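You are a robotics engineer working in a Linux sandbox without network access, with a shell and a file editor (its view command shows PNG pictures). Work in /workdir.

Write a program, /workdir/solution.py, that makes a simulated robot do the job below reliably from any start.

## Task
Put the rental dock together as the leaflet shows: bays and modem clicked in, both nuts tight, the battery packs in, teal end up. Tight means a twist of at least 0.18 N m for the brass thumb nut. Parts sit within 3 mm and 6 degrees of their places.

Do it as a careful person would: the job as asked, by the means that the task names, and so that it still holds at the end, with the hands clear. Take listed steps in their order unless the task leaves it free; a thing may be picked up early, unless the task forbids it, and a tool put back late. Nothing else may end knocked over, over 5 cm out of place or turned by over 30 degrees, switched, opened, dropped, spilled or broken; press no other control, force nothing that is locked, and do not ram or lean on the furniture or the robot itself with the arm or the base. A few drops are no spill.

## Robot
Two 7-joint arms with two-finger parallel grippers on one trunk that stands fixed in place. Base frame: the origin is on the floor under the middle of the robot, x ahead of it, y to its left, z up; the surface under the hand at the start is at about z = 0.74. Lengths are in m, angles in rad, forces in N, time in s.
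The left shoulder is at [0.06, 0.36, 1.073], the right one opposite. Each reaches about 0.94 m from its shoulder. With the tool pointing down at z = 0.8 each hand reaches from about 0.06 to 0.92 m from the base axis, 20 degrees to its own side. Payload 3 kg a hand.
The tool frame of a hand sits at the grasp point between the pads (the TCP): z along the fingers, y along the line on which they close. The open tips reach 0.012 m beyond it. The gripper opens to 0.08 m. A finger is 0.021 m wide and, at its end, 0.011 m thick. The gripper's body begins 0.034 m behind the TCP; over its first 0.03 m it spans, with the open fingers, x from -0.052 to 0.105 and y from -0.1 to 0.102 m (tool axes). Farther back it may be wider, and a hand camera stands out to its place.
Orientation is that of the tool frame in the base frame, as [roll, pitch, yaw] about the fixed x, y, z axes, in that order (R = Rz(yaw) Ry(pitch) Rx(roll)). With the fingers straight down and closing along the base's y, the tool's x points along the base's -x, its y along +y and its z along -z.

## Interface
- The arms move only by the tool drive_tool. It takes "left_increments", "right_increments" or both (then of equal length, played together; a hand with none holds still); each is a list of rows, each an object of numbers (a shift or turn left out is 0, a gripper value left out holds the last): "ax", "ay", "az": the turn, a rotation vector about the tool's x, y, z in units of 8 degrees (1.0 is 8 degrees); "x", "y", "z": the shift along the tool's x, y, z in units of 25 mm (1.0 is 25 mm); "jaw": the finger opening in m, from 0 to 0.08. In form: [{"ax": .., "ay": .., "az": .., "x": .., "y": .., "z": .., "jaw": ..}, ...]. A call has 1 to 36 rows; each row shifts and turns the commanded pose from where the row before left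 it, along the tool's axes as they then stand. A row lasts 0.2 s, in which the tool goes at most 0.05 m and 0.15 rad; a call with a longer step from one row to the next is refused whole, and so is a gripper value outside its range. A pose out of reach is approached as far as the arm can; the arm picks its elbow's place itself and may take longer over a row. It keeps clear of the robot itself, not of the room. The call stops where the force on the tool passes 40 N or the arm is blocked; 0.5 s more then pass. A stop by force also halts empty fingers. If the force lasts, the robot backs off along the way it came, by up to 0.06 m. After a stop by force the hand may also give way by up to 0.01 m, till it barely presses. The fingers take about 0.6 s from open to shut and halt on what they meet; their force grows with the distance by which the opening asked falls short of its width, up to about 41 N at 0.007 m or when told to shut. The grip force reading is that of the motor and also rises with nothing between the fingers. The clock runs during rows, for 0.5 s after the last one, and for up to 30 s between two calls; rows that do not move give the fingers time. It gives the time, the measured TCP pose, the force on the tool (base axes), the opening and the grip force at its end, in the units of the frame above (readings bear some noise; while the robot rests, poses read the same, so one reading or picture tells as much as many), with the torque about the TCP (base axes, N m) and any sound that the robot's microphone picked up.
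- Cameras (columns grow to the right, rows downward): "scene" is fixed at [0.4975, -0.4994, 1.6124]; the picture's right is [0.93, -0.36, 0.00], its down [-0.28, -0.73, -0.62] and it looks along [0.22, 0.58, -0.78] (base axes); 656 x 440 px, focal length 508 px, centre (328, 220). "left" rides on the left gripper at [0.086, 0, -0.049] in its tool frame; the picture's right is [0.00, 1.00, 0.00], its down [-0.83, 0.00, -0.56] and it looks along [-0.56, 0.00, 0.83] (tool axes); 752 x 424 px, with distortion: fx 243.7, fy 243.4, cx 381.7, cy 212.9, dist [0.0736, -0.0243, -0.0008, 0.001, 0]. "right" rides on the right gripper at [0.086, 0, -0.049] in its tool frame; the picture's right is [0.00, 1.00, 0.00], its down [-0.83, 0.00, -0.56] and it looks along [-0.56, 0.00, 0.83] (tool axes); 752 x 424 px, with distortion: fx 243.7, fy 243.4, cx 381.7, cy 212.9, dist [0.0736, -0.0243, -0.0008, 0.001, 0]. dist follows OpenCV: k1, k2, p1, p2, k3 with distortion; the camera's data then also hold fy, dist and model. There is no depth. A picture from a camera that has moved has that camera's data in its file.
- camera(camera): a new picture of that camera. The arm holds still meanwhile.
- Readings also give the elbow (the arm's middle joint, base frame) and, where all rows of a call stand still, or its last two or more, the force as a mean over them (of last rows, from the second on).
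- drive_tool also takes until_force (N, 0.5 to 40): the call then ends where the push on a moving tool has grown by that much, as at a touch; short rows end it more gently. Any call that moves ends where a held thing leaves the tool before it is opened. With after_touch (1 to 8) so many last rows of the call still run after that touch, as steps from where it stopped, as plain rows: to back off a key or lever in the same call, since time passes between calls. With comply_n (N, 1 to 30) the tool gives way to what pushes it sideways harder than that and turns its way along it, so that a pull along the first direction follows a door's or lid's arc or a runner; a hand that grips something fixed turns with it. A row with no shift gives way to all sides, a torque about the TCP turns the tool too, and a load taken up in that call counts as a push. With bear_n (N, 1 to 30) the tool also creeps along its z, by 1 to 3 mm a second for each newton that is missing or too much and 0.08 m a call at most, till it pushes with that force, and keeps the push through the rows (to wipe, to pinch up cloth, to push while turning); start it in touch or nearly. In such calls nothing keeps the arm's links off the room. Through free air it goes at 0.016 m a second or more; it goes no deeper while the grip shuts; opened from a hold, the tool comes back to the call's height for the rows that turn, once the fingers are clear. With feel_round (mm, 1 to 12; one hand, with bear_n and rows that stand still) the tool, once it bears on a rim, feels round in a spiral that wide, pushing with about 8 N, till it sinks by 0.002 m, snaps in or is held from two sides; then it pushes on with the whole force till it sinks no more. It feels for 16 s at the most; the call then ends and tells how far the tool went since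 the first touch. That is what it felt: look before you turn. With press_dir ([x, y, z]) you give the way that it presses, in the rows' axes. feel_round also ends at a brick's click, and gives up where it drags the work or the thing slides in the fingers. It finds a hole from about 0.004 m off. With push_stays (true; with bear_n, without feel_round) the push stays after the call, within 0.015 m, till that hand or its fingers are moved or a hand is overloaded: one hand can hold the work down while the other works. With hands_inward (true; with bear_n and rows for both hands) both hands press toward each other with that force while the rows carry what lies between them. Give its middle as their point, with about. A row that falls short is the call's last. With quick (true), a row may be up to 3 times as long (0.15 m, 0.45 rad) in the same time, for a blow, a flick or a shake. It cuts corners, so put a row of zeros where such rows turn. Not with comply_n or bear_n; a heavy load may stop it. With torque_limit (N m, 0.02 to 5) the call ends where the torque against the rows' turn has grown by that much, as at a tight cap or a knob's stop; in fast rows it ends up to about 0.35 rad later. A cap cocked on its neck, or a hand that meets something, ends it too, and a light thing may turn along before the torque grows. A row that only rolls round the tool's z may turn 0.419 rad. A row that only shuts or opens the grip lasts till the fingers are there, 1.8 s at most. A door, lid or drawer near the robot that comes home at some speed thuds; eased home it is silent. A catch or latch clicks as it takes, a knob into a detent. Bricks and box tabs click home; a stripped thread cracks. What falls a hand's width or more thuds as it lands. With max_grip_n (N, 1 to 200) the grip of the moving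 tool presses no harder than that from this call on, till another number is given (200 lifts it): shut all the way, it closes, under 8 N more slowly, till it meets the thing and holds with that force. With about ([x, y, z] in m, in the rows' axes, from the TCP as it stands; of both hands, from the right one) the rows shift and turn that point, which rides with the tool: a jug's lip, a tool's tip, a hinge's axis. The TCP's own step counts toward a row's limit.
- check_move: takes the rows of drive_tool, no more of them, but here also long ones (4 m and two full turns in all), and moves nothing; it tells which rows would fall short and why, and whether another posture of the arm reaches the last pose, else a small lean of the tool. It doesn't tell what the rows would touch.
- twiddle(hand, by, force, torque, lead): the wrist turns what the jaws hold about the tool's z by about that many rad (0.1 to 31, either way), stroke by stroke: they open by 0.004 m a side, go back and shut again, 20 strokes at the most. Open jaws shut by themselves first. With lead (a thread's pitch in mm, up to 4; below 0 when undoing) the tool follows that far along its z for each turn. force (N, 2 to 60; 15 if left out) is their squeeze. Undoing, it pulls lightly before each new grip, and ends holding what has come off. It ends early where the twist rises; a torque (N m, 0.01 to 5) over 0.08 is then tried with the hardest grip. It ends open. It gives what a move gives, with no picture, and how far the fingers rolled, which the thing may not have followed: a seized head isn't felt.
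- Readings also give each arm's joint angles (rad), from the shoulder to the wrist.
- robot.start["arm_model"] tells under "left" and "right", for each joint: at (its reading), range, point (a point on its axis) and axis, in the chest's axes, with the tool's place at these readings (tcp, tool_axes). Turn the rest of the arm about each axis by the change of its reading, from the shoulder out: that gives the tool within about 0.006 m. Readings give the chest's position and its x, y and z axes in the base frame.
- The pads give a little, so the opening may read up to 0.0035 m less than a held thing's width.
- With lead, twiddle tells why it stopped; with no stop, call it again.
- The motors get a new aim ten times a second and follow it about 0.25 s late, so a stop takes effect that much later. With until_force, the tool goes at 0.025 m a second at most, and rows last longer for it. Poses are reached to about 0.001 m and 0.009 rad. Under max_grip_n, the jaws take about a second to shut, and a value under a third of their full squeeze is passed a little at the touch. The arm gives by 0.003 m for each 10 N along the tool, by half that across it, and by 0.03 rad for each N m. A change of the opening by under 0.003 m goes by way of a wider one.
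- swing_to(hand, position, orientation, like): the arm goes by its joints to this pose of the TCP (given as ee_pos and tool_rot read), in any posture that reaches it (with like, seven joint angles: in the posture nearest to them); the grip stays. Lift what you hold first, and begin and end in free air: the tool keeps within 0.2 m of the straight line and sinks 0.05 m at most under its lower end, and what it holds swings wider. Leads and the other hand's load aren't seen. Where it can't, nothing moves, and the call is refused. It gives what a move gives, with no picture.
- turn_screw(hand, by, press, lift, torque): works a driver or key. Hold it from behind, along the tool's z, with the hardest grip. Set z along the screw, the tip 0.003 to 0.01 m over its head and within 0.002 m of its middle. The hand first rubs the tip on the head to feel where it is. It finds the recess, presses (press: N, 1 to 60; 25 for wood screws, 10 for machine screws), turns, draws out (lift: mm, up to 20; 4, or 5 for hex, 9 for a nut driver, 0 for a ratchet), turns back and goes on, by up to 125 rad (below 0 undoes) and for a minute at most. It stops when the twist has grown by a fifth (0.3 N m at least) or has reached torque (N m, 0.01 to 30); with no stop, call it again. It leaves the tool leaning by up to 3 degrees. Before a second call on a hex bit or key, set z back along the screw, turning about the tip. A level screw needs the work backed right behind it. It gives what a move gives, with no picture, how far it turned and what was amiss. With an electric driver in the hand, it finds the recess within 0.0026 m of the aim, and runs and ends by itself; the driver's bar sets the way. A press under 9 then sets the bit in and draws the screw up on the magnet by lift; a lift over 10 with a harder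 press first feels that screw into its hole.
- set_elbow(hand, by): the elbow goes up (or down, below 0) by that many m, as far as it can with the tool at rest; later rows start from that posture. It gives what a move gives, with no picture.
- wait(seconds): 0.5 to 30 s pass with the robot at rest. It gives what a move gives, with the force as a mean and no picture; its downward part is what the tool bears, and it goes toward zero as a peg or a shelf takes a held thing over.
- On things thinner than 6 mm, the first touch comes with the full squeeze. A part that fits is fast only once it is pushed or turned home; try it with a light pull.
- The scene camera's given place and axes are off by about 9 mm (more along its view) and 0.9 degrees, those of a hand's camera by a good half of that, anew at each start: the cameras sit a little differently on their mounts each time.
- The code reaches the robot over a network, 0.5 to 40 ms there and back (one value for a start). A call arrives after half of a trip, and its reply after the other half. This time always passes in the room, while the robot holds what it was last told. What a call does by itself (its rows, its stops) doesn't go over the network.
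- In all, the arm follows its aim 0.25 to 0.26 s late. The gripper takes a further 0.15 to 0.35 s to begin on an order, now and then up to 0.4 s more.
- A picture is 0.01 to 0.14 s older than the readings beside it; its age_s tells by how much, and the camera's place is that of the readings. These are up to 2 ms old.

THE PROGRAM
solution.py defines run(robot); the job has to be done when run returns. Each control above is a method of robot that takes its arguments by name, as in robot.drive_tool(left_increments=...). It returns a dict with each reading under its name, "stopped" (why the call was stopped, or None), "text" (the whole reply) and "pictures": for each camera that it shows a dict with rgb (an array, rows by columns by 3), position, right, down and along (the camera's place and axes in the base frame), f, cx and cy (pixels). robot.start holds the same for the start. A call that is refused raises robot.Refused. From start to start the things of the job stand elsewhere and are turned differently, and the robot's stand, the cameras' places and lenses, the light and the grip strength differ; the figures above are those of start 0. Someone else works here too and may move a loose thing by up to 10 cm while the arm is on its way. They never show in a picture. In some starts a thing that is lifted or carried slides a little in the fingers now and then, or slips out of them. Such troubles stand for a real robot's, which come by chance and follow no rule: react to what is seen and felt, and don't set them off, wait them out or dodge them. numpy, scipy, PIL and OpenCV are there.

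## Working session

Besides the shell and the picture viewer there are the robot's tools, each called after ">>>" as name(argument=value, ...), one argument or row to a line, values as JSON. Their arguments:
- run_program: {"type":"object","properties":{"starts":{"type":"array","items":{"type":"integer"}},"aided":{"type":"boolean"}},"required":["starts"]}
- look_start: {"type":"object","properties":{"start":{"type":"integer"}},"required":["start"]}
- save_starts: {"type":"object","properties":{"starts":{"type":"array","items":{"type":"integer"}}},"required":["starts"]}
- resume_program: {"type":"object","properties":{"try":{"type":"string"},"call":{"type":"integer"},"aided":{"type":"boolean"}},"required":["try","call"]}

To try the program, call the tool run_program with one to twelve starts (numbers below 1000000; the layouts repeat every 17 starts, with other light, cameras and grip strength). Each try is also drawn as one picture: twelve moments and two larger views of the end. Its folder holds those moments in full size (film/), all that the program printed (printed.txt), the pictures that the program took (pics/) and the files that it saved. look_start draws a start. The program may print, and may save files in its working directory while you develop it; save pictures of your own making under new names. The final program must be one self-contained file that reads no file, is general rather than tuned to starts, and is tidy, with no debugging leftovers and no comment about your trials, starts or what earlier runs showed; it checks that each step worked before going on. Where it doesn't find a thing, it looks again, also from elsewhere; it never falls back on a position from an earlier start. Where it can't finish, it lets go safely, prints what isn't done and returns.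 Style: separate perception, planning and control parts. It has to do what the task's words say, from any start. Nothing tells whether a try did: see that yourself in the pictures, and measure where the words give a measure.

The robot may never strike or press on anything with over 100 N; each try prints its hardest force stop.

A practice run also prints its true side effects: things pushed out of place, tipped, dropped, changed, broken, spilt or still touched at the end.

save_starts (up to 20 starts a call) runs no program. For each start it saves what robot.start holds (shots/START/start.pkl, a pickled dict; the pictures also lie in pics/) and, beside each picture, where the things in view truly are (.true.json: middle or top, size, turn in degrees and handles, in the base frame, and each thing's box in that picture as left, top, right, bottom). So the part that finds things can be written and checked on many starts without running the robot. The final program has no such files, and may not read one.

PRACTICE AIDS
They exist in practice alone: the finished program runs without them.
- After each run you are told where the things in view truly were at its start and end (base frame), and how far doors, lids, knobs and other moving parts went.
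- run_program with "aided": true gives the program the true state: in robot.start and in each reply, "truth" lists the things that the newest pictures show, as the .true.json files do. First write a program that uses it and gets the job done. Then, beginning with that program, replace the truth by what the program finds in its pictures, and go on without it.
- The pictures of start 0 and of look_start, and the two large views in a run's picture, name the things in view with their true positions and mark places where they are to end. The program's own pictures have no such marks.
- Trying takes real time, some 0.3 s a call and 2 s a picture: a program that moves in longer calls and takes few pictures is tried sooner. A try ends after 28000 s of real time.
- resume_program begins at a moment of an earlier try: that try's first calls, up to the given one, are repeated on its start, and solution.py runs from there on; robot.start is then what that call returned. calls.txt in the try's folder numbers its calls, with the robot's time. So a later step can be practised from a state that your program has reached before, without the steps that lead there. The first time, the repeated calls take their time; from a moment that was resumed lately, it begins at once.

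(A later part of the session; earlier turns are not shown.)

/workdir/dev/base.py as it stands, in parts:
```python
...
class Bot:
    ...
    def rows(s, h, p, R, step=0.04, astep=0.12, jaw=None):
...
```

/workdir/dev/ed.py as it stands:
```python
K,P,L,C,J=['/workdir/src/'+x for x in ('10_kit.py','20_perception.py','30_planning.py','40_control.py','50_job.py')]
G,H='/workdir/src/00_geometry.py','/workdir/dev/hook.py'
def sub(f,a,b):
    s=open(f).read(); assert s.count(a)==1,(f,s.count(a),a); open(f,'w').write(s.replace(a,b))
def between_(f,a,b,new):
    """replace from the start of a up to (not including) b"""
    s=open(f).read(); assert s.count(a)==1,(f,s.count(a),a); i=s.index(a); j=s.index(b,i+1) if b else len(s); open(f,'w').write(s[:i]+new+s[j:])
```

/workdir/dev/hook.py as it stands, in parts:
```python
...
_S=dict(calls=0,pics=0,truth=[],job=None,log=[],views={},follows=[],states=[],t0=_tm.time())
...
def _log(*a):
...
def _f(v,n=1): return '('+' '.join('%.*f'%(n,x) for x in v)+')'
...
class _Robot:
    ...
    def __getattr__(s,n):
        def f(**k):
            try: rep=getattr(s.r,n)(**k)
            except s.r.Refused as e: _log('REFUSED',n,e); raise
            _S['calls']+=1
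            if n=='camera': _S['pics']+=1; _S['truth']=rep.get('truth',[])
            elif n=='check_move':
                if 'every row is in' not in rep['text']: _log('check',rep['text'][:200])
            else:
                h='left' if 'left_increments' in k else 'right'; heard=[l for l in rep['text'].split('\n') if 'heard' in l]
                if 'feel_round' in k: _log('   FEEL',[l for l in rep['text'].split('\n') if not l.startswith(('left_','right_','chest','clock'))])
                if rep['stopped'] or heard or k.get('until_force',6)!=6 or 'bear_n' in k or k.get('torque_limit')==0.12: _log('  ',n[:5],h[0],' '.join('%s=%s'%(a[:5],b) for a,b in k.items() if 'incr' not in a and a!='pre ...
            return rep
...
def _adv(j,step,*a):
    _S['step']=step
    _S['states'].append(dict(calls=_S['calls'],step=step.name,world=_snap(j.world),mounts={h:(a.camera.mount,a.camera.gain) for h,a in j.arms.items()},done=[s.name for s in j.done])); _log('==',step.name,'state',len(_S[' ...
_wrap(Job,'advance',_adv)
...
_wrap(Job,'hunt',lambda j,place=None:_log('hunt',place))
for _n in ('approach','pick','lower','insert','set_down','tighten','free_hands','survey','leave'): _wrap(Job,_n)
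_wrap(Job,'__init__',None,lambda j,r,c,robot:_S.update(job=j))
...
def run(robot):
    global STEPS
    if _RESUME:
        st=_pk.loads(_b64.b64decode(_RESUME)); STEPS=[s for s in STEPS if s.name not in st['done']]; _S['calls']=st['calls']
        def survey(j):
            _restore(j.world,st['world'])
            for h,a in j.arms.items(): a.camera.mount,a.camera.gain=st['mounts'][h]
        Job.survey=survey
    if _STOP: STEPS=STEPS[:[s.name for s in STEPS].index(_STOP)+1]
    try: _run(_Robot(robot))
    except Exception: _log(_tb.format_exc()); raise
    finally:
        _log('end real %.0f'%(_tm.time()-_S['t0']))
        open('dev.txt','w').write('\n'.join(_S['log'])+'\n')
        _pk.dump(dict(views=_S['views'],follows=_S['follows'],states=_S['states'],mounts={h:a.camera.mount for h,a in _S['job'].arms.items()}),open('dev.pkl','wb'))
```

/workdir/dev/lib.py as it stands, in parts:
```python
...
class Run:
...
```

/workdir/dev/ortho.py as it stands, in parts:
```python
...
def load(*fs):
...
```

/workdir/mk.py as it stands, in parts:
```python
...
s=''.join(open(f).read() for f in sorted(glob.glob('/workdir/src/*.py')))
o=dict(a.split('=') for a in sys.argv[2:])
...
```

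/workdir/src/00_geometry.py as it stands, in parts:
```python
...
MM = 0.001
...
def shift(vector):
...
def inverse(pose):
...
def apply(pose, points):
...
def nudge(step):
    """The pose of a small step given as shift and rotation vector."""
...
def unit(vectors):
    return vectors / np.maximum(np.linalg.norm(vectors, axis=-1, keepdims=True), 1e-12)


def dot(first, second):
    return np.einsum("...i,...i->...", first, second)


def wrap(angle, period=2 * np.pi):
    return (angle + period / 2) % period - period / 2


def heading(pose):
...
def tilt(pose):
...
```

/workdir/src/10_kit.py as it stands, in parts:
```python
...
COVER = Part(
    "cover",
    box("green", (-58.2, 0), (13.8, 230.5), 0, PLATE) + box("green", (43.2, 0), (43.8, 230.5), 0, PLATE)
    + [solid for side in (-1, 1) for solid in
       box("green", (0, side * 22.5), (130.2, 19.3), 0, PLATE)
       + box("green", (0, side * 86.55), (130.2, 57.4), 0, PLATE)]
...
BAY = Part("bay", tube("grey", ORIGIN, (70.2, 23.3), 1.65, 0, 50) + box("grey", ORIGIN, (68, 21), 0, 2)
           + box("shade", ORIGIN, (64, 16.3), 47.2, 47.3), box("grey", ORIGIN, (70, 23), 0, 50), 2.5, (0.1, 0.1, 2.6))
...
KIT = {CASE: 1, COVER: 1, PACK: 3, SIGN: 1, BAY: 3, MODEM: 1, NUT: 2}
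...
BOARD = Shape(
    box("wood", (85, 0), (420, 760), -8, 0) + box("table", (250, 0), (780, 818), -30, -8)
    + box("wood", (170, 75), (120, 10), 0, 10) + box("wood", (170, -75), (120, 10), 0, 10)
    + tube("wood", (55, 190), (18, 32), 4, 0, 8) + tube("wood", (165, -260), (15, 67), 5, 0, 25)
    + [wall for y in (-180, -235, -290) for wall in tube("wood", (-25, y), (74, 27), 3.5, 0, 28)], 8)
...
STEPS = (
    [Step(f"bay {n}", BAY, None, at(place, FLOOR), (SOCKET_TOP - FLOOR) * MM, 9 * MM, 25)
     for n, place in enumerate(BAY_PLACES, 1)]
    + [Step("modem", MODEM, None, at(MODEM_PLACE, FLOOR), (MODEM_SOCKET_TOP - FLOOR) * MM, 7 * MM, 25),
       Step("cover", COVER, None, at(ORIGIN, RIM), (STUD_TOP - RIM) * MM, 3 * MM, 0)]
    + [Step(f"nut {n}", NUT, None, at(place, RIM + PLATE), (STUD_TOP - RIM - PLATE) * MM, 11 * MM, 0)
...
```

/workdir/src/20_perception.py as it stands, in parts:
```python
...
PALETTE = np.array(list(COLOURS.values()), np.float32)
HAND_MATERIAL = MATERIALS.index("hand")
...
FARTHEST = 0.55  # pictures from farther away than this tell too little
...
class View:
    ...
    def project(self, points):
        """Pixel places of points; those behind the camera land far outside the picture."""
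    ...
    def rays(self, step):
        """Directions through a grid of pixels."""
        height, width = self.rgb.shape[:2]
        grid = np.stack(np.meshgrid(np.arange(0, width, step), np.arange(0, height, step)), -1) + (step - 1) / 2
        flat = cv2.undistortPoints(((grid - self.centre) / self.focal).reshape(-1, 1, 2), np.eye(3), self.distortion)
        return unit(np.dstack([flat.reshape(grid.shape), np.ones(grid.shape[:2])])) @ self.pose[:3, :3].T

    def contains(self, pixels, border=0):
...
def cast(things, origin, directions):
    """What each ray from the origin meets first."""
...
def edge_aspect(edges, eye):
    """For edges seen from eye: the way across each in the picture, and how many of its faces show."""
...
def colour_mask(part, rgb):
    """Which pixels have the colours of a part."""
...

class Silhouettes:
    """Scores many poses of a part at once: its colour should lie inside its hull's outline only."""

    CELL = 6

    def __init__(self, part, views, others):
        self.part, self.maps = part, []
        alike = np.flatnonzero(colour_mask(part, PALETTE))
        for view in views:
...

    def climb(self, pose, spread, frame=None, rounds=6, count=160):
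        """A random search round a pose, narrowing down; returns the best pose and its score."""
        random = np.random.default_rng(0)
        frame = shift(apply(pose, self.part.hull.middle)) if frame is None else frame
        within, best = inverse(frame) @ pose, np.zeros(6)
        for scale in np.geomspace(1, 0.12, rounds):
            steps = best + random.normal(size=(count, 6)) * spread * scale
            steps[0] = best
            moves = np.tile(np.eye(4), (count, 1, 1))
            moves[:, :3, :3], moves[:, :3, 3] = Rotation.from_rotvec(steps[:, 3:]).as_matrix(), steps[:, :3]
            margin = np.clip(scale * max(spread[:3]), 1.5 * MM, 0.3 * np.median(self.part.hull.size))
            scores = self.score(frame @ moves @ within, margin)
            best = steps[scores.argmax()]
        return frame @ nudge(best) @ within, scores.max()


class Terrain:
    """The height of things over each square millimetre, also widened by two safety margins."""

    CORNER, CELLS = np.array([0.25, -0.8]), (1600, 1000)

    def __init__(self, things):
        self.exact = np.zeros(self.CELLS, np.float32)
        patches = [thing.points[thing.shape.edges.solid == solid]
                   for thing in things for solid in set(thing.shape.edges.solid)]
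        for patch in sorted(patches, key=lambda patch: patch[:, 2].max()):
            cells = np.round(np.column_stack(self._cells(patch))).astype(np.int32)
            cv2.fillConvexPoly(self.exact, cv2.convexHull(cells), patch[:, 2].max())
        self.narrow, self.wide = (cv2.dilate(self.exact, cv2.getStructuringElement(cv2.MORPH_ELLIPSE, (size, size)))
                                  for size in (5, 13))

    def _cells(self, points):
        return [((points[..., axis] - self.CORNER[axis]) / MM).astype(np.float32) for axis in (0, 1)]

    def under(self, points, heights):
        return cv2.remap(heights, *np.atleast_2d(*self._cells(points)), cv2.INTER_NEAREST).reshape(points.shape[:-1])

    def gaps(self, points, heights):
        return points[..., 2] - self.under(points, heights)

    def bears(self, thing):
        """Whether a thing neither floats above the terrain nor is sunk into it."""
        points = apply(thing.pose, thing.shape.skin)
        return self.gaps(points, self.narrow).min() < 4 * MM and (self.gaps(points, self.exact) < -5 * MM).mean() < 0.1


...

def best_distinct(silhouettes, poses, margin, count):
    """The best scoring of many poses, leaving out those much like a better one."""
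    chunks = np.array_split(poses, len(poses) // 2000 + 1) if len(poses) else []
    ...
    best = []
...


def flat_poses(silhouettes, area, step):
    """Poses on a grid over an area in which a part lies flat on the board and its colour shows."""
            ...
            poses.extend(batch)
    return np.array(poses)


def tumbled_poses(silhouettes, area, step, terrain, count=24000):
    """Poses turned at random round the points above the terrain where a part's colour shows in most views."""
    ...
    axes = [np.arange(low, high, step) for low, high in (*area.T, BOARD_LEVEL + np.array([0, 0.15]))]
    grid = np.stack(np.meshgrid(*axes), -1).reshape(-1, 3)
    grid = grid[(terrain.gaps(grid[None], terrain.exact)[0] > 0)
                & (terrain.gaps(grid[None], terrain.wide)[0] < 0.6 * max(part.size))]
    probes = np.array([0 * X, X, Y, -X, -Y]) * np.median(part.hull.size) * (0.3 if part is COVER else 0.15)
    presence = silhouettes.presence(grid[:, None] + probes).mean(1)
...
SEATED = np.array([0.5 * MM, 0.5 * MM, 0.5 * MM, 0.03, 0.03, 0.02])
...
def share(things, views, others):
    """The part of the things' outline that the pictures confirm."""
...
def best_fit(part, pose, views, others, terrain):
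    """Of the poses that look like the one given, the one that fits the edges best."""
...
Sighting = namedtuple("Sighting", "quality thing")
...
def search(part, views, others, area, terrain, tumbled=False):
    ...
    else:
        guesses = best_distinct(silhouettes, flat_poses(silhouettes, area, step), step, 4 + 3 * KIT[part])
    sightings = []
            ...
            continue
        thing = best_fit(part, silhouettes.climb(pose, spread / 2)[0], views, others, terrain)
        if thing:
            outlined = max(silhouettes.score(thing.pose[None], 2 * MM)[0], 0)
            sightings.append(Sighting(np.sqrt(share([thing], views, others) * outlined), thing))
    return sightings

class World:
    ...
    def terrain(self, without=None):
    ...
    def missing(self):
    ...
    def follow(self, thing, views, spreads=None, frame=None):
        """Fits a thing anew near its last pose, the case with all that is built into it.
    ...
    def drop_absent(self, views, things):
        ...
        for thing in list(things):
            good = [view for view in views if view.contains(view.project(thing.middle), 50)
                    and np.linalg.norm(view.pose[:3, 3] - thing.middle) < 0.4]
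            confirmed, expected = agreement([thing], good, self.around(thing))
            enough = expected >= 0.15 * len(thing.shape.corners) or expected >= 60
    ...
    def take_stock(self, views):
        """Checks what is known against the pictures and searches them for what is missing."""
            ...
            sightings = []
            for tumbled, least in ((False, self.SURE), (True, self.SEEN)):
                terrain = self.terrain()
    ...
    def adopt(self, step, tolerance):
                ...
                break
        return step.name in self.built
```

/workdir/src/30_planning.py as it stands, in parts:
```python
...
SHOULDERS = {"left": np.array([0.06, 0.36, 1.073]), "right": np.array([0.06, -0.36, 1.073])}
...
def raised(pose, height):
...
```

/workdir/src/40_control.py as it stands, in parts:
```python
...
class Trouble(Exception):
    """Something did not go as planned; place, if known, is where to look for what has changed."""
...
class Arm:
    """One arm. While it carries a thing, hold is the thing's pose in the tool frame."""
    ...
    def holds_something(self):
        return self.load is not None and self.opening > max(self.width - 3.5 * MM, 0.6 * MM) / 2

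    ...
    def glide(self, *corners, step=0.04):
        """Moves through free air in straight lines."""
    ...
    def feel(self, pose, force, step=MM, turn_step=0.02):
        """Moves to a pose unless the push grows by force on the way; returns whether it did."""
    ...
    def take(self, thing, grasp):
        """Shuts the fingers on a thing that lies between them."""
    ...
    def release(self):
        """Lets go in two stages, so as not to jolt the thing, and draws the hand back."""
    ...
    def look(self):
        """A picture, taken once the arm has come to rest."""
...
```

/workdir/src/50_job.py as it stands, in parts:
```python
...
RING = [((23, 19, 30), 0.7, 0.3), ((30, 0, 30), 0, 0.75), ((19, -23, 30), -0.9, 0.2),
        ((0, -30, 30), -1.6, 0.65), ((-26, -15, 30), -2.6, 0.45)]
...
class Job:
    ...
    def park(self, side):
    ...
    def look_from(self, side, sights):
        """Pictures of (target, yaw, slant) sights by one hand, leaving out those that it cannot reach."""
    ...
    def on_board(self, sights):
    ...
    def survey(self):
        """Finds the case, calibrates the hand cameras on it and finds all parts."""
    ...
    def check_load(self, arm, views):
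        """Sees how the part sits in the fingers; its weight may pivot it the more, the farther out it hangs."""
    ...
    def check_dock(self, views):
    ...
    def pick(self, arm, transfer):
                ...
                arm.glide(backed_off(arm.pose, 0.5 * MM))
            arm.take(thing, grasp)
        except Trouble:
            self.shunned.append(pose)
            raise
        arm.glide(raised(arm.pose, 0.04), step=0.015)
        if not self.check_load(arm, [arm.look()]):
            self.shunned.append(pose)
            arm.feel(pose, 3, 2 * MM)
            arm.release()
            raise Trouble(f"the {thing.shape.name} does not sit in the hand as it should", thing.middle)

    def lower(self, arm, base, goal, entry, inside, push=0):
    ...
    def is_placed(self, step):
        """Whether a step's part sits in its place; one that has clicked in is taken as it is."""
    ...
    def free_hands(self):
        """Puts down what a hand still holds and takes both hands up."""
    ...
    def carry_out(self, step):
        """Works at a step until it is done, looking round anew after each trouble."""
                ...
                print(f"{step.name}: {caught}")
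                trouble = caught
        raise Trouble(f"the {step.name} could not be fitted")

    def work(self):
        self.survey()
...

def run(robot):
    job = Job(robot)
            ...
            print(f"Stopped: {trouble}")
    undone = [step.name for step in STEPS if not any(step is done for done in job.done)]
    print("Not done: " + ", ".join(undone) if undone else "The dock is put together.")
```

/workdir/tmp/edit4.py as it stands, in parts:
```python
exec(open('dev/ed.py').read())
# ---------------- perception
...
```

```bash
cd /workdir && cat > tmp/edit5.py <<'EOF'
exec(open('dev/ed.py').read())
sub(C,"self.opening > max(self.width - 3.5 * MM, 0.6 * MM) / 2","self.opening > self.width / 3")
sub(J,'''            arm.take(thing, grasp)
        except Trouble:
            self.shunned.append(pose)
            raise
        arm.glide(raised(arm.pose, 0.04), step=0.015)
        if not self.check_load(arm, [arm.look()]):
            self.shunned.append(pose)
            arm.feel(pose, 3, 2 * MM)
            arm.release()
            raise Trouble(f"the {thing.shape.name} does not sit in the hand as it should", thing.middle)
''','''            arm.take(thing, grasp)
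        except Trouble:
            self.shunned.append(pose)
            raise
        if arm.feel(raised(pose, 0.04), 7, 5 * MM) or not self.check_load(arm, [arm.look()]):
            self.shunned.append(pose)
            arm.feel(pose, 12, 2 * MM)
            arm.release()
            raise Trouble(f"the {thing.shape.name} does not come up with the hand as it should", thing.middle)
'''.replace("arm.feel(pose, 12, 2 * MM)","arm.feel(pose, 10, 2 * MM)"))
sub(J,'''                trouble = caught
        raise''','''                trouble = caught
                self.world.doubt(step)
        raise''')
sub(P,'''        return step.name in self.built
''','''        return step.name in self.built

    def doubt(self, step):
        """Counts a step's part as loose again until it is seen in its place anew."""
        if step.name in self.built:
            self.loose.append(self.built.pop(step.name))
''')
between_(J,'    def work(self','def run(robot)','''    def review(self):
        """Looks at the finished dock from all round and puts right what sits in it loosely and has shifted."""
        world = self.world
        views = self.look_from("right", self.on_board(RING[::2]))
        self.check_dock(views)
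        steps = [step for step in STEPS if step.host]
        for step in steps:
            world.doubt(step)
            if not world.follow(world.loose[-1], views, [SEATED], world.loose[-1].pose):
                world.loose.pop()
            if not self.is_placed(step):
                self.done.remove(step.name)

    def work(self):
        self.survey()
        for first_pass in (True, False):
            for step in STEPS:
                if step.name not in self.done:
                    self.carry_out(step)
                    self.done.append(step.name)
            if first_pass:
                self.review()

    def leave(self):
        self.free_hands()
        for side in SHOULDERS:
            self.park(side)


''')
sub(J,"if not any(step is done for done in job.done)]","if step.name not in job.done]")
sub(H,"done=[s.name for s in j.done]","done=list(j.done)")
sub(H,"'survey','leave')","'survey','review','leave')")
sub(H,"    if _STOP: STEPS=","    if _STOP: Job.review=lambda j:None\n    if _STOP: STEPS=")
sub(H,"k.get('until_force',6)!=6","k.get('until_force',6) not in (6,7)")
EOF
python tmp/edit5.py && cat > dev/drop.py <<'EOF'

# ---- injected drops (practice only) ----
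_D=dict(left=None,rng=None,count={})
_PROB={'bay':0.6,'modem':0.9,'cover':0.9,'nut':0.7,'sign':0.9,'pack':0.7}
_take,_drive=Arm.take,Arm.drive
def _t(a,thing,grasp):
    _take(a,thing,grasp)
    if _D['rng'] is None: _D['rng']=np.random.default_rng(int(np.asarray(a.link.robot.start['pictures']['scene']['rgb'],float).sum())%100000+_SEED)
    n=_S['step'].name; _D['left']=None
    if n not in _D['count'] and _D['rng'].random()<_PROB[thing.shape.name]: _D['left']=int(_D['rng'].integers(5,34))
    _D['count'][n]=1
def _d(a,rows,**o):
    if a.load and _D['left'] is not None:
        lift=o.get('until_force')==7
        k=0 if o and not lift else _D['left']
        if k<len(rows) and k<36:
            _D['left']=None; rows=[dict(r) for r in rows[:36]]
            if o and not lift: rows=[{}]
            rows[k]['jaw']=float(min(a.opening+0.006,0.08)); _log('INJECT drop at row',k,'of',len(rows),'lift' if lift else 'hover' if o else 'travel',_f(a.load.middle,3))
            _drive(a,rows+[{}]*3,**o); return _drive(a,[{'jaw':0.0}])
        _D['left']-=len(rows)
    return _drive(a,rows,**o)
Arm.take,Arm.drive=_t,_d
Job.tighten=lambda j,step:None
_co=Job.carry_out
def _c(j,step):
    try: _co(j,step)
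    except Trouble as e:
        _log('GAVE UP',step.name)
        if step.part in (BAY,COVER): raise
        j.free_hands()
        bad=[t for t in j.world.loose if t.shape is step.part and tilt(t.pose)>0.2]
        KIT[step.part]-=(step.part in j.world.missing())
Job.carry_out=_c
Job.review=lambda j:None
_SEED=0
EOF
python mk.py dev
```

```text
(no output)
```

>>> run_program(
  starts=[51,53],
  aided=true,
)

```text
start 51: the program crashed; ended at 92 s after 87 calls; force stops 0; side effects: none; picture: runs/027_start51/film.png
truly, at the start (base frame, m): dock cover middle [0.82, 0.06, 0.771], turned -90.0 degrees; rent sign middle [0.815, -0.2, 0.803], turned -90.0 degrees; slim battery pack middle [0.625, -0.12, 0.808], turned -90.0 degrees; slim battery pack middle [0.625, -0.175, 0.808], turned -90.0 degrees; slim battery pack middle [0.625, -0.23, 0.808], turned -90.0 degrees; charging bay middle [0.607, 0.225, 0.773], turned -66.0 degrees; charging bay middle [0.794, 0.343, 0.773], turned -175.0 degrees; charging bay middle [0.594, 0.43, 0.773], turned 150.0 degrees; modem plug middle [0.556, -0.028, 0.763], turned 30.0 degrees; brass thumb nut middle [0.88, 0.21, 0.756], turned -152.0 degrees; brass thumb nut middle [0.752, 0.389, 0.756], turned 79.0 degrees; rental dock case middle [0.65, 0.06, 0.783], turned -90.0 degrees; rental dock board middle [0.735, 0.06, 0.758], turned -90.0 degrees
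truly, at the end (base frame, m): dock cover middle [0.82, 0.06, 0.771], turned -90.0 degrees; rent sign middle [0.815, -0.2, 0.803], turned -90.0 degrees; slim battery pack middle [0.625, -0.12, 0.808], turned -90.0 degrees; slim battery pack middle [0.625, -0.175, 0.808], turned -90.0 degrees; slim battery pack middle [0.625, -0.23, 0.808], turned -90.0 degrees; charging bay middle [0.607, 0.225, 0.773], turned -66.0 degrees; charging bay middle [0.794, 0.343, 0.773], turned -175.0 degrees; charging bay middle [0.594, 0.43, 0.773], turned 150.0 degrees; modem plug middle [0.556, -0.028, 0.763], turned 30.0 degrees; brass thumb nut middle [0.88, 0.21, 0.756], turned -152.0 degrees; brass thumb nut middle [0.752, 0.389, 0.756], turned 79.0 degrees; rental dock case middle [0.65, 0.06, 0.783], turned -90.0 degrees; rental dock board middle [0.735, 0.06, 0.758], turned -90.0 degrees; rental dock leaflet middle [1.098, -0.027, 0.873], turned -80.0 degrees
Traceback (most recent call last):
  File "solution.py", line 1915, in run
    try: _run(_Robot(robot))
         ~~~~^^^^^^^^^^^^^^^
  File "solution.py", line 1820, in run
    stage()
    ~~~~~^^
  File "solution.py", line 1801, in work
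    self.survey()
    ~~~~~~~~~~~^^
  File "solution.py", line 1860, in f
    try: r=g(self,*a,**k)
           ~^^^^^^^^^^^^^
  File "solution.py", line 1530, in survey
    self.world.take_stock(wide + ring[1::2])
    ~~~~~~~~~~~~~~~~~~~~~^^^^^^^^^^^^^^^^^^^
  File "solution.py", line 1860, in f
    try: r=g(self,*a,**k)
           ~^^^^^^^^^^^^^
  File "solution.py", line 892, in take_stock
    for sighting in search(part, views, self.around(), area, terrain, tumbled)]
                    ~~~~~~^^^^^^^^^^^^^^^^^^^^^^^^^^^^^^^^^^^^^^^^^^^^^^^^^^^^
  File "solution.py", line 768, in search
    guesses = best_distinct(silhouettes, tumbled_poses(silhouettes, area, step, terrain), 1.3 * step, 14)
                                         ~~~~~~~~~~~~~^^^^^^^^^^^^^^^^^^^^^^^^^^^^^^^^^^
  File "solution.py", line 692, in tumbled_poses
    grid = grid[(terrain.gaps(grid[None], terrain.exact)[0] > 0)
                 ~~~~~~~~~~~~^^^^^^^^^^^^^^^^^^^^^^^^^^^
  File "solution.py", line 639, in gaps
    return points[..., 2] - self.under(points, heights)
                            ~~~~~~~~~~^^^^^^^^^^^^^^^^^
  File "solution.py", line 636, in under
    return cv2.remap(heights, *np.atleast_2d(*self._cells(points)), cv2.INTER_NEAREST).reshape(points.shape[:-1])
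           ~~~~~~~~~^^^^^^^^^^^^^^^^^^^^^^^^^^^^^^^^^^^^^^^^^^^^^^^^^^^^^^^^^^^^^^^^^^
cv2.error: OpenCV(4.12.0) /io/opencv/modules/imgproc/src/imgwarp.cpp:1713: error: (-215:Assertion failed) dst.cols < SHRT_MAX && dst.rows < SHRT_MAX && src.cols < SHRT_MAX && src.rows < SHRT_MAX in function 'remap'

start 53: the program crashed; ended at 91 s after 85 calls; force stops 0; side effects: none; picture: runs/027_start53/film.png
truly, at the start (base frame, m): dock cover middle [0.884, -0.18, 0.77], turned 101.0 degrees; rent sign middle [0.865, -0.35, 0.803], turned -90.0 degrees; slim battery pack middle [0.675, -0.27, 0.808], turned -90.0 degrees; slim battery pack middle [0.675, -0.325, 0.808], turned -90.0 degrees; slim battery pack middle [0.675, -0.38, 0.808], turned -90.0 degrees; charging bay middle [0.651, 0.261, 0.773], turned -172.0 degrees; charging bay middle [0.765, 0.274, 0.773], turned -152.0 degrees; charging bay middle [0.897, 0.122, 0.773], turned 13.0 degrees; modem plug middle [0.594, 0.04, 0.763], turned 161.0 degrees; brass thumb nut middle [0.772, 0.058, 0.756], turned 165.0 degrees; brass thumb nut middle [0.705, 0.313, 0.752], turned -5.0 degrees; rental dock case middle [0.7, -0.09, 0.783], turned -90.0 degrees; rental dock board middle [0.785, -0.09, 0.758], turned -90.0 degrees
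truly, at the end (base frame, m): dock cover middle [0.884, -0.18, 0.77], turned 101.0 degrees; rent sign middle [0.865, -0.35, 0.803], turned -90.0 degrees; slim battery pack middle [0.675, -0.27, 0.808], turned -90.0 degrees; slim battery pack middle [0.675, -0.325, 0.808], turned -90.0 degrees; slim battery pack middle [0.675, -0.38, 0.808], turned -90.0 degrees; charging bay middle [0.651, 0.261, 0.773], turned -172.0 degrees; charging bay middle [0.765, 0.274, 0.773], turned -152.0 degrees; charging bay middle [0.897, 0.122, 0.773], turned 13.0 degrees; modem plug middle [0.594, 0.04, 0.763], turned 161.0 degrees; brass thumb nut middle [0.772, 0.058, 0.756], turned 165.0 degrees; brass thumb nut middle [0.705, 0.313, 0.752], turned -5.0 degrees; rental dock case middle [0.7, -0.09, 0.783], turned -90.0 degrees; rental dock board middle [0.785, -0.09, 0.758], turned -90.0 degrees; rental dock leaflet middle [1.135, -0.125, 0.873], turned -89.0 degrees
Traceback (most recent call last):
  File "solution.py", line 1915, in run
    try: _run(_Robot(robot))
         ~~~~^^^^^^^^^^^^^^^
  File "solution.py", line 1820, in run
    stage()
    ~~~~~^^
  File "solution.py", line 1801, in work
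    self.survey()
    ~~~~~~~~~~~^^
  File "solution.py", line 1860, in f
    try: r=g(self,*a,**k)
           ~^^^^^^^^^^^^^
  File "solution.py", line 1530, in survey
    self.world.take_stock(wide + ring[1::2])
    ~~~~~~~~~~~~~~~~~~~~~^^^^^^^^^^^^^^^^^^^
  File "solution.py", line 1860, in f
    try: r=g(self,*a,**k)
           ~^^^^^^^^^^^^^
  File "solution.py", line 892, in take_stock
    for sighting in search(part, views, self.around(), area, terrain, tumbled)]
                    ~~~~~~^^^^^^^^^^^^^^^^^^^^^^^^^^^^^^^^^^^^^^^^^^^^^^^^^^^^
  File "solution.py", line 768, in search
    guesses = best_distinct(silhouettes, tumbled_poses(silhouettes, area, step, terrain), 1.3 * step, 14)
                                         ~~~~~~~~~~~~~^^^^^^^^^^^^^^^^^^^^^^^^^^^^^^^^^^
  File "solution.py", line 692, in tumbled_poses
    grid = grid[(terrain.gaps(grid[None], terrain.exact)[0] > 0)
                 ~~~~~~~~~~~~^^^^^^^^^^^^^^^^^^^^^^^^^^^
  File "solution.py", line 639, in gaps
    return points[..., 2] - self.under(points, heights)
                            ~~~~~~~~~~^^^^^^^^^^^^^^^^^
  File "solution.py", line 636, in under
    return cv2.remap(heights, *np.atleast_2d(*self._cells(points)), cv2.INTER_NEAREST).reshape(points.shape[:-1])
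           ~~~~~~~~~^^^^^^^^^^^^^^^^^^^^^^^^^^^^^^^^^^^^^^^^^^^^^^^^^^^^^^^^^^^^^^^^^^
cv2.error: OpenCV(4.12.0) /io/opencv/modules/imgproc/src/imgwarp.cpp:1713: error: (-215:Assertion failed) dst.cols < SHRT_MAX && dst.rows < SHRT_MAX && src.cols < SHRT_MAX && src.rows < SHRT_MAX in function 'remap'
```

```bash
cd /workdir && cat > tmp/edit6.py <<'EOF'
exec(open('dev/ed.py').read())
sub(P,'''    grid = np.stack(np.meshgrid(*axes), -1).reshape(-1, 3)
    grid = grid[(terrain.gaps(grid[None], terrain.exact)[0] > 0)
                & (terrain.gaps(grid[None], terrain.wide)[0] < 0.6 * max(part.size))]
''','''    grid = np.stack(np.meshgrid(*axes), -1).reshape(len(axes[1]), -1, 3)
    grid = grid[(terrain.gaps(grid, terrain.exact) > 0) & (terrain.gaps(grid, terrain.wide) < 0.6 * max(part.size))]
''')
EOF
python tmp/edit6.py; cat > dev/s1.py <<'EOF'
# s1.py RUN [k...] redo stock-takings offline
exec(open('dev/lib.py').read())
def err(t,T):
    nm={'modem':'plug'}.get(t.shape.name,t.shape.name); c=[x for x in T if x['name'].endswith(nm)]
    if not c: return ''
    x=min(c,key=lambda x:np.linalg.norm(np.array(x['centre'])-t.middle))
    e=(t.middle-x['centre'])*1e3; dt=abs(np.degrees(tilt(t.pose))-x['tilt'])
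    return ('ok' if abs(e).max()<2 and dt<4 else 'BAD %s'%e.round(0))+(' t%.0f/%s'%(np.degrees(tilt(t.pose)),x['tilt']) if x['tilt'] or dt>1 else '')
_search=search; VERB=os.environ.get('V')
def search(part,views,others,area,terrain,tumbled=False):
    t0=time.time(); r=_search(part,views,others,area,terrain,tumbled); T=[x for v in views for x in v.truth]
    if VERB or tumbled: print('    ',part.name,'tumbled' if tumbled else 'flat','%.0fs'%(time.time()-t0),['%.2f %s'%(q,err(t,T)) for q,t in sorted(r,key=lambda s:-s[0])[:int(VERB or 2)]])
    return r
if __name__=='__main__':
  for name in sys.argv[1].split(','):
    R=Run(name); ks=[int(a) for a in sys.argv[2:]]
    for k,c in enumerate(R.d['follows']):
        if 'stock' not in c or (ks and k not in ks): continue
        w,_,V,c=R.follow(k); old=list(w.loose); t0=time.time(); w.take_stock(V); T=[x for v in V for x in v.truth]
        print(name,k,len(V),'views %.0fs'%(time.time()-t0),'dropped',[t.shape.name for t in old if t not in w.loose],'missing',[p.name for p in w.missing()],'new',[t.shape.name+' '+err(t,T) for t in w.loose if t not in old],flush=True)
EOF
V=3 python dev/s1.py 026_start34,026_start36 0 > tmp/o1.txt & V=3 python dev/s1.py 026_start45,026_start43 0; wait; cat tmp/o1.txt
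```

```text
     cover flat 19s ['0.70 ok', '0.70 ok', '0.40 BAD [ 7. 45.  0.]']
     cover tumbled 42s ['0.70 ok', '0.70 ok', '0.70 ok']
     bay flat 20s ['0.90 ok', '0.87 ok', '0.87 ok']
     modem flat 13s ['0.88 ok', '0.43 BAD [-17. -57.  -8.] t96/0', '0.39 BAD [-13. -51.  -7.] t90/0']
     nut flat 15s ['0.87 ok', '0.51 BAD [ 1.  3. -2.] t0/54', '0.50 BAD [ 1.  3. -2.] t0/54']
     nut tumbled 28s ['0.57 ok t56/54', '0.57 ok t56/54', '0.56 ok t55/54']
026_start45 0 15 views 138s dropped [] missing [] new ['cover ok', 'bay ok', 'bay ok', 'bay ok', 'modem ok', 'nut ok', 'nut ok t56/54']
     cover flat 22s ['0.72 ok', '0.31 BAD [49. 50.  0.]', '0.30 BAD [ -1. -83.   0.]']
     bay flat 29s ['0.94 ok', '0.78 ok', '0.44 BAD [  1. -10.  10.] t90/0']
     bay tumbled 49s ['0.74 ok', '0.74 ok', '0.49 BAD [106. -54.   2.] t141/0']
     modem flat 13s ['0.91 ok', '0.46 BAD [119. -38.  -6.] t83/0', '0.45 BAD [ 179. -150.  -11.] t67/0']
     nut flat 12s ['0.94 ok', '0.91 ok', '0.43 BAD [-118.   37.    5.] t90/0']
026_start43 0 15 views 126s dropped [] missing [] new ['cover ok', 'bay ok', 'bay ok', 'bay ok', 'nut ok', 'modem ok', 'nut ok']
     cover flat 27s ['0.65 ok', '0.26 BAD [51. 50.  0.]', '0.25 BAD [  1. -84.   0.]']
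     cover tumbled 38s ['0.65 ok', '0.65 ok', '0.65 ok']
     bay flat 26s ['0.91 ok', '0.88 ok', '0.78 ok']
     modem flat 13s ['0.83 ok', '0.48 BAD [329. 239.  -5.] t87/0', '0.42 BAD [195. 422.  -9.] t76/0']
     nut flat 11s ['0.91 ok', '0.79 ok', '0.43 BAD [-325. -242.   15.] t86/0']
026_start34 0 15 views 116s dropped [] missing [] new ['cover ok', 'bay ok', 'bay ok', 'bay ok', 'nut ok', 'modem ok', 'nut ok']
     cover flat 19s ['0.75 ok t5/4', '0.74 ok t5/4', '0.40 BAD [ 17. -82.  -6.] t4/4']
     bay flat 23s ['0.94 ok', '0.82 ok', '0.77 ok']
     modem flat 13s ['0.86 ok', '0.47 BAD [178.  20. -10.] t57/0', '0.43 BAD [105. 273.  -7.] t90/0']
     nut flat 15s ['0.88 ok', '0.55 BAD [ 0.  3. -3.] t0/90', '0.53 BAD [-1.  3.  2.] t90/90']
     nut tumbled 27s ['0.62 ok t88/90', '0.58 BAD [ 0. -1.  2.] t90/90', '0.58 BAD [-0. -1.  2.] t90/90']
026_start36 0 15 views 98s dropped [] missing [] new ['cover ok t5/4', 'bay ok', 'bay ok', 'bay ok', 'nut ok', 'modem ok', 'nut ok t88/90']
```

```bash
cd /workdir && nproc && cat > dev/prof.py <<'EOF'
__name__='x'; exec(open('dev/s1.py').read())
import cProfile,pstats
R=Run('026_start36'); w,_,V,c=R.follow(0)
pr=cProfile.Profile(); t0=time.process_time(); pr.runcall(w.take_stock,V); print('cpu',time.process_time()-t0)
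pstats.Stats(pr).sort_stats('tottime').print_stats(12); pstats.Stats(pr).sort_stats('cumtime').print_stats(16)
EOF
python dev/prof.py | grep -v '^$' | cut -c1-130
```

```text
2
     nut tumbled 30s ['0.62 ok t88/90', '0.58 BAD [ 0. -1.  2.] t90/90']
cpu 108.612372586
         9962667 function calls (9947410 primitive calls) in 110.252 seconds
   Ordered by: internal time
   List reduced from 324 to 12 due to restriction <12>
   ncalls  tottime  percall  cumtime  percall filename:lineno(function)
   370654   12.483    0.000   12.483    0.000 {method 'reduce' of 'numpy.ufunc' objects}
    53007    9.464    0.000   16.586    0.000 /workdir/src/20_perception.py:49(project)
   127434    7.554    0.000    7.554    0.000 {built-in method numpy._core._multiarray_umath.c_einsum}
     6363    7.417    0.001   16.621    0.003 /workdir/src/20_perception.py:82(cast)
    13623    6.862    0.001   24.256    0.002 /workdir/src/20_perception.py:140(edge_aspect)
      489    6.762    0.014   57.547    0.118 /workdir/src/20_perception.py:298(score)
    14835    5.803    0.000   24.072    0.002 /workdir/src/20_perception.py:286(_read)
    22005    5.200    0.000    8.079    0.000 /workdir/src/20_perception.py:306(<genexpr>)
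    73920    4.231    0.000    4.259    0.000 /workdir/src/00_geometry.py:41(apply)
    64720    3.048    0.000   10.261    0.000 /workdir/src/00_geometry.py:55(unit)
     6288    3.018    0.000   35.495    0.006 /workdir/src/20_perception.py:149(outline)
         9962667 function calls (9947410 primitive calls) in 110.252 seconds
   Ordered by: cumulative time
   List reduced from 324 to 16 due to restriction <16>
   ncalls  tottime  percall  cumtime  percall filename:lineno(function)
        1    0.001    0.001  110.293  110.293 /workdir/src/20_perception.py:598(take_stock)
        5    0.001    0.000  108.833   21.767 <string>:10(search)
        5    0.006    0.001  108.829   21.766 /workdir/src/20_perception.py:476(search)
      489    6.762    0.014   57.547    0.118 /workdir/src/20_perception.py:298(score)
       26    0.004    0.000   42.262    1.625 /workdir/src/20_perception.py:451(best_fit)
     6288    0.273    0.000   35.785    0.006 /workdir/src/20_perception.py:199(outlines)
     6288    3.018    0.000   35.495    0.006 /workdir/src/20_perception.py:149(outline)
       96    0.796    0.008   32.508    0.339 /workdir/src/20_perception.py:217(refine)
       90    0.118    0.001   31.655    0.352 /workdir/src/20_perception.py:317(climb)
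        5    0.183    0.037   25.987    5.197 /workdir/src/20_perception.py:370(best_distinct)
    13623    6.862    0.001   24.256    0.002 /workdir/src/20_perception.py:140(edge_aspect)
    14835    5.803    0.000   24.072    0.002 /workdir/src/20_perception.py:286(_read)
    22005    0.636    0.000   20.592    0.001 /workdir/src/20_perception.py:310(<genexpr>)
     6363    7.417    0.001   16.621    0.003 /workdir/src/20_perception.py:82(cast)
    53007    9.464    0.000   16.586    0.000 /workdir/src/20_perception.py:49(project)
68948/53948    0.134    0.000   15.668    0.000 {built-in method builtins.sorted}
```

```bash
cd /workdir && cat > tmp/edit7.py <<'EOF'
exec(open('dev/ed.py').read())
between_(P,'class Silhouettes:','    def climb(self','''def nearest_views(views, point, border=0, count=6):
    """The views that show a point from nearest."""
    showing = [view for view in views if view.contains(view.project(point), border)]
    return sorted(showing, key=lambda view: np.linalg.norm(view.pose[:3, 3] - point))[:count]


class Silhouettes:
    """Scores many poses of a part at once: its colour should lie inside its hull's outline only."""

    CELL = 6

    def __init__(self, part, views, others):
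        self.part, self.maps = part, {}
        alike = np.flatnonzero(colour_mask(part, PALETTE))
        for view in views:
            rays = view.rays(self.CELL)
            hits = cast([thing for thing in others if thing.shape is not BOARD] + view.fingers,
                        view.pose[:3, 3], rays.reshape(-1, 3))
            confusing = (np.isin(hits.material, alike) | (hits.material == HAND_MATERIAL)) & (hits.owner >= 0)
            depth = np.where(confusing, 0, hits.distance + 8 * MM).reshape(rays.shape[:2]).astype(np.float32)
            mask = cv2.blur(colour_mask(part, view.rgb).astype(np.float32), (2, 2))
            self.maps[view] = mask, cv2.erode(depth, np.ones((2, 2)))

    def _read(self, view, points):
        mask, depth = self.maps[view]
        pixels, rays = view.project(points) + 1, points - view.pose[:3, 3]
        shows = view.contains(pixels)
        column, row = np.moveaxis(np.where(shows[..., None], pixels, 0).astype(int), -1, 0)
        return mask[row, column], shows & (dot(rays, rays) < depth[row // self.CELL, column // self.CELL] ** 2)

    def presence(self, points):
        """The share of the views that show the part's colour at each point."""
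        readings = [self._read(view, points) for view in self.maps]
        return sum(value * shows for value, shows in readings) / (sum(shows for _, shows in readings) + 0.3)

    def views_of(self, pose):
        return nearest_views(self.maps, apply(pose, self.part.hull.middle), -0.7 * max(self.part.size) / MM / 2)

    def score(self, poses, margin, views):
        edges, total, weight = self.part.hull.edges, np.zeros(len(poses)), np.zeros(len(poses))
        rotations, places = poses[:, :3, :3], poses[:, None, :3, 3]
        for view in views:
            eyes = ((view.pose[:3, 3] - places) @ rotations)[:, 0]
            distance = np.linalg.norm(eyes - self.part.hull.middle, axis=1)
            across, faces = edge_aspect(edges, eyes)
            pose, edge = np.nonzero((faces == 1) & (distance < FARTHEST)[:, None])
            points = (edges.point @ rotations.transpose(0, 2, 1) + places)[pose, edge]
            across = (across @ rotations.transpose(0, 2, 1))[pose, edge]
            points += edges.radius[edge, None] * across
            aside = across * np.maximum(margin, 2 * distance[pose, None] / view.focal[0])
            (inner, inner_shows), (outer, outer_shows) = (self._read(view, points + side * aside) for side in (-1, 1))
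            counts = (inner_shows & outer_shows) * np.minimum(0.3 / distance[pose], 1.3) ** 2
            total += np.bincount(pose, counts * (inner - outer), len(poses))
            weight += np.bincount(pose, counts, len(poses))
        return total / np.maximum(weight + 1, len(edges.point) * (0.12 + 0.04 * min(len(self.maps), 6)))

''')
between_(P,'    def climb(self','class Terrain','''    def climb(self, pose, spread, rounds=6, count=160):
        """A random search round a pose, narrowing down; returns the best pose and its score."""
        random, views = np.random.default_rng(0), self.views_of(pose)
        frame = shift(apply(pose, self.part.hull.middle))
        within, best = inverse(frame) @ pose, np.zeros(6)
        for scale in np.geomspace(1, 0.12, rounds):
            steps = best + random.normal(size=(count, 6)) * spread * scale
            steps[0] = best
            moves = np.tile(np.eye(4), (count, 1, 1))
            moves[:, :3, :3], moves[:, :3, 3] = Rotation.from_rotvec(steps[:, 3:]).as_matrix(), steps[:, :3]
            margin = np.clip(scale * max(spread[:3]), 1.5 * MM, 0.3 * np.median(self.part.hull.size))
            scores = self.score(frame @ moves @ within, margin, views)
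            best = steps[scores.argmax()]
        return frame @ nudge(best) @ within, scores.max()

    def best_of(self, poses, margin, count):
        """The best scoring of many poses, leaving out those much like a better one."""
        middles = poses[:, :3] @ np.r_[self.part.hull.middle, 1]
        cells, scores, best = np.round(middles[:, :2] / 0.06) @ (100, 1), np.zeros(len(poses)), []
        for cell in np.unique(cells):
            members = np.flatnonzero(cells == cell)
            for chunk in np.array_split(members, len(members) // 500 + 1):
                scores[chunk] = self.score(poses[chunk], margin, self.views_of(poses[members[len(members) // 2]]))
        while len(best) < count and scores.max(initial=0) > 0.2:
            best.append(poses[scores.argmax()])
            near = np.linalg.norm(middles - middles[scores.argmax()], axis=1) < 0.02
            scores[near & (abs(poses[:, 2, :3] @ best[-1][2, :3]) > 0.85)] = 0
        return best


''')
between_(P,'def best_distinct','def flat_poses','')
sub(P,"    return np.array(poses)\n\n\ndef tumbled","    return np.reshape(poses, (-1, 4, 4))\n\n\ndef tumbled")
sub(P,"best_distinct(silhouettes, tumbled_poses","silhouettes.best_of(tumbled_poses")
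sub(P,"best_distinct(silhouettes, flat_poses","silhouettes.best_of(flat_poses")
sub(P,'''        thing = best_fit(part, silhouettes.climb(pose, spread / 2)[0], views, others, terrain)
        if thing:
            outlined = max(silhouettes.score(thing.pose[None], 2 * MM)[0], 0)
            sightings.append(Sighting(np.sqrt(share([thing], views, others) * outlined), thing))
''','''        near = silhouettes.views_of(pose)
        thing = best_fit(part, silhouettes.climb(pose, spread / 2)[0], near, others, terrain)
        if thing:
            outlined = max(silhouettes.score(thing.pose[None], 2 * MM, near)[0], 0)
            sightings.append(Sighting(np.sqrt(share([thing], near, others) * outlined), thing))
''')
sub(P,"for tumbled, least in ((False, self.SURE), (True, self.SEEN)):","for tumbled, least in ((False, 0.63), (True, self.SEEN)):")
sub(P,'''            good = [view for view in views if view.contains(view.project(thing.middle), 50)
                    and np.linalg.norm(view.pose[:3, 3] - thing.middle) < 0.4]
''','''            good = [view for view in nearest_views(views, thing.middle, 50)
                    if np.linalg.norm(view.pose[:3, 3] - thing.middle) < 0.4]
''')
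sub(P,'''        height, width = self.rgb.shape[:2]
        return ((pixels >= border) & (pixels <= np.array([width, height]) - 1 - border)).all(-1)''','''        (height, width), column, row = self.rgb.shape[:2], pixels[..., 0], pixels[..., 1]
        return (column >= border) & (row >= border) & (column < width - border) & (row < height - border)''')
sub(G,"np.maximum(np.linalg.norm(vectors, axis=-1, keepdims=True), 1e-12)","np.sqrt(dot(vectors, vectors) + 1e-24)[..., None]")
sub(G,'''def dot(first, second):
    return np.einsum("...i,...i->...", first, second)
''','''def dot(first, second):
    return np.einsum("...i,...i->...", first, second)


def cross(first, second):
    (a, b, c), (d, e, f) = ((vectors[..., 0], vectors[..., 1], vectors[..., 2]) for vectors in (first, second))
    return np.stack([b * f - c * e, c * d - a * f, a * e - b * d], -1)
''') if False else None
EOF
python tmp/edit7.py; V=3 python dev/s1.py 026_start34,026_start36 0 > tmp/o1.txt & V=3 python dev/s1.py 026_start45,026_start43 0; wait; cat tmp/o1.txt
```

```text
     cover flat 9s ['0.72 ok', '0.33 BAD [57. 42.  0.]', '0.25 BAD [-85.  14.   0.]']
     bay flat 9s ['0.90 ok', '0.90 ok', '0.87 ok']
     modem flat 5s ['0.91 ok', '0.39 BAD [-17. -60.  -9.] t19/0', '0.39 BAD [-16. -57.   1.] t90/0']
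     nut flat 6s ['0.89 ok', '0.54 BAD [ 1.  3. -2.] t0/54', '0.52 BAD [ 1.  3. -2.] t0/54']
     nut tumbled 12s ['0.56 ok t56/54', '0.56 ok t55/54', '0.55 ok t55/54']
026_start45 0 15 views 42s dropped [] missing [] new ['cover ok', 'bay ok', 'bay ok', 'bay ok', 'modem ok', 'nut ok', 'nut ok t56/54']
     cover flat 9s ['0.74 ok', '0.37 BAD [ -1. -45.   0.]', '0.13 BAD [-52.  32.   0.]']
     bay flat 10s ['0.95 ok', '0.81 ok', '0.46 BAD [ 1. -7.  8.] t94/0']
     bay tumbled 18s ['0.75 ok', '0.75 ok', '0.75 ok']
     modem flat 7s ['0.91 ok', '0.47 BAD [117. -40.   0.] t90/0', '0.43 BAD [111. -36. -10.] t25/0']
     nut flat 6s ['0.93 ok', '0.91 ok', '0.44 BAD [-118.   36.    5.] t90/0']
026_start43 0 15 views 52s dropped [] missing [] new ['cover ok', 'bay ok', 'bay ok', 'bay ok', 'nut ok', 'nut ok', 'modem ok']
     cover flat 8s ['0.70 ok', '0.23 BAD [50. 41.  7.] t2/0', '0.19 BAD [-50.  33.   0.]']
     bay flat 9s ['0.92 ok', '0.87 ok', '0.78 ok']
     modem flat 5s ['0.79 ok', '0.49 BAD [329. 239.  -7.] t82/0', '0.44 BAD [194. 421.  -8.] t88/0']
     nut flat 4s ['0.92 ok', '0.75 ok', '0.42 BAD [-325. -241.   14.] t86/0']
026_start34 0 15 views 27s dropped [] missing [] new ['cover ok', 'bay ok', 'bay ok', 'bay ok', 'nut ok', 'modem ok', 'nut ok']
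     cover flat 4s ['0.77 ok t5/4']
     bay flat 9s ['0.91 ok', '0.81 ok', '0.77 ok']
     modem flat 5s ['0.88 ok', '0.44 BAD [105. 273.  -7.] t90/0', '0.41 BAD [179.  22.  -6.] t94/0']
     nut flat 6s ['0.88 ok', '0.53 BAD [ 1.  4. -3.] t0/90', '0.48 BAD [-2.  3.  2.] t90/90']
     nut tumbled 13s ['0.60 ok t88/90', '0.56 BAD [-0. -1.  2.] t90/90', '0.56 BAD [-0. -0.  2.] t90/90']
026_start36 0 15 views 39s dropped [] missing [] new ['cover ok t5/4', 'bay ok', 'bay ok', 'bay ok', 'nut ok', 'modem ok', 'nut ok t88/90']/workdir/src/20_perception.py:297: RuntimeWarning: overflow encountered in square
  return mask[row, column], shows & (dot(rays, rays) < depth[row // self.CELL, column // self.CELL] ** 2)
/workdir/src/20_perception.py:297: RuntimeWarning: overflow encountered in square
  return mask[row, column], shows & (dot(rays, rays) < depth[row // self.CELL, column // self.CELL] ** 2)
```

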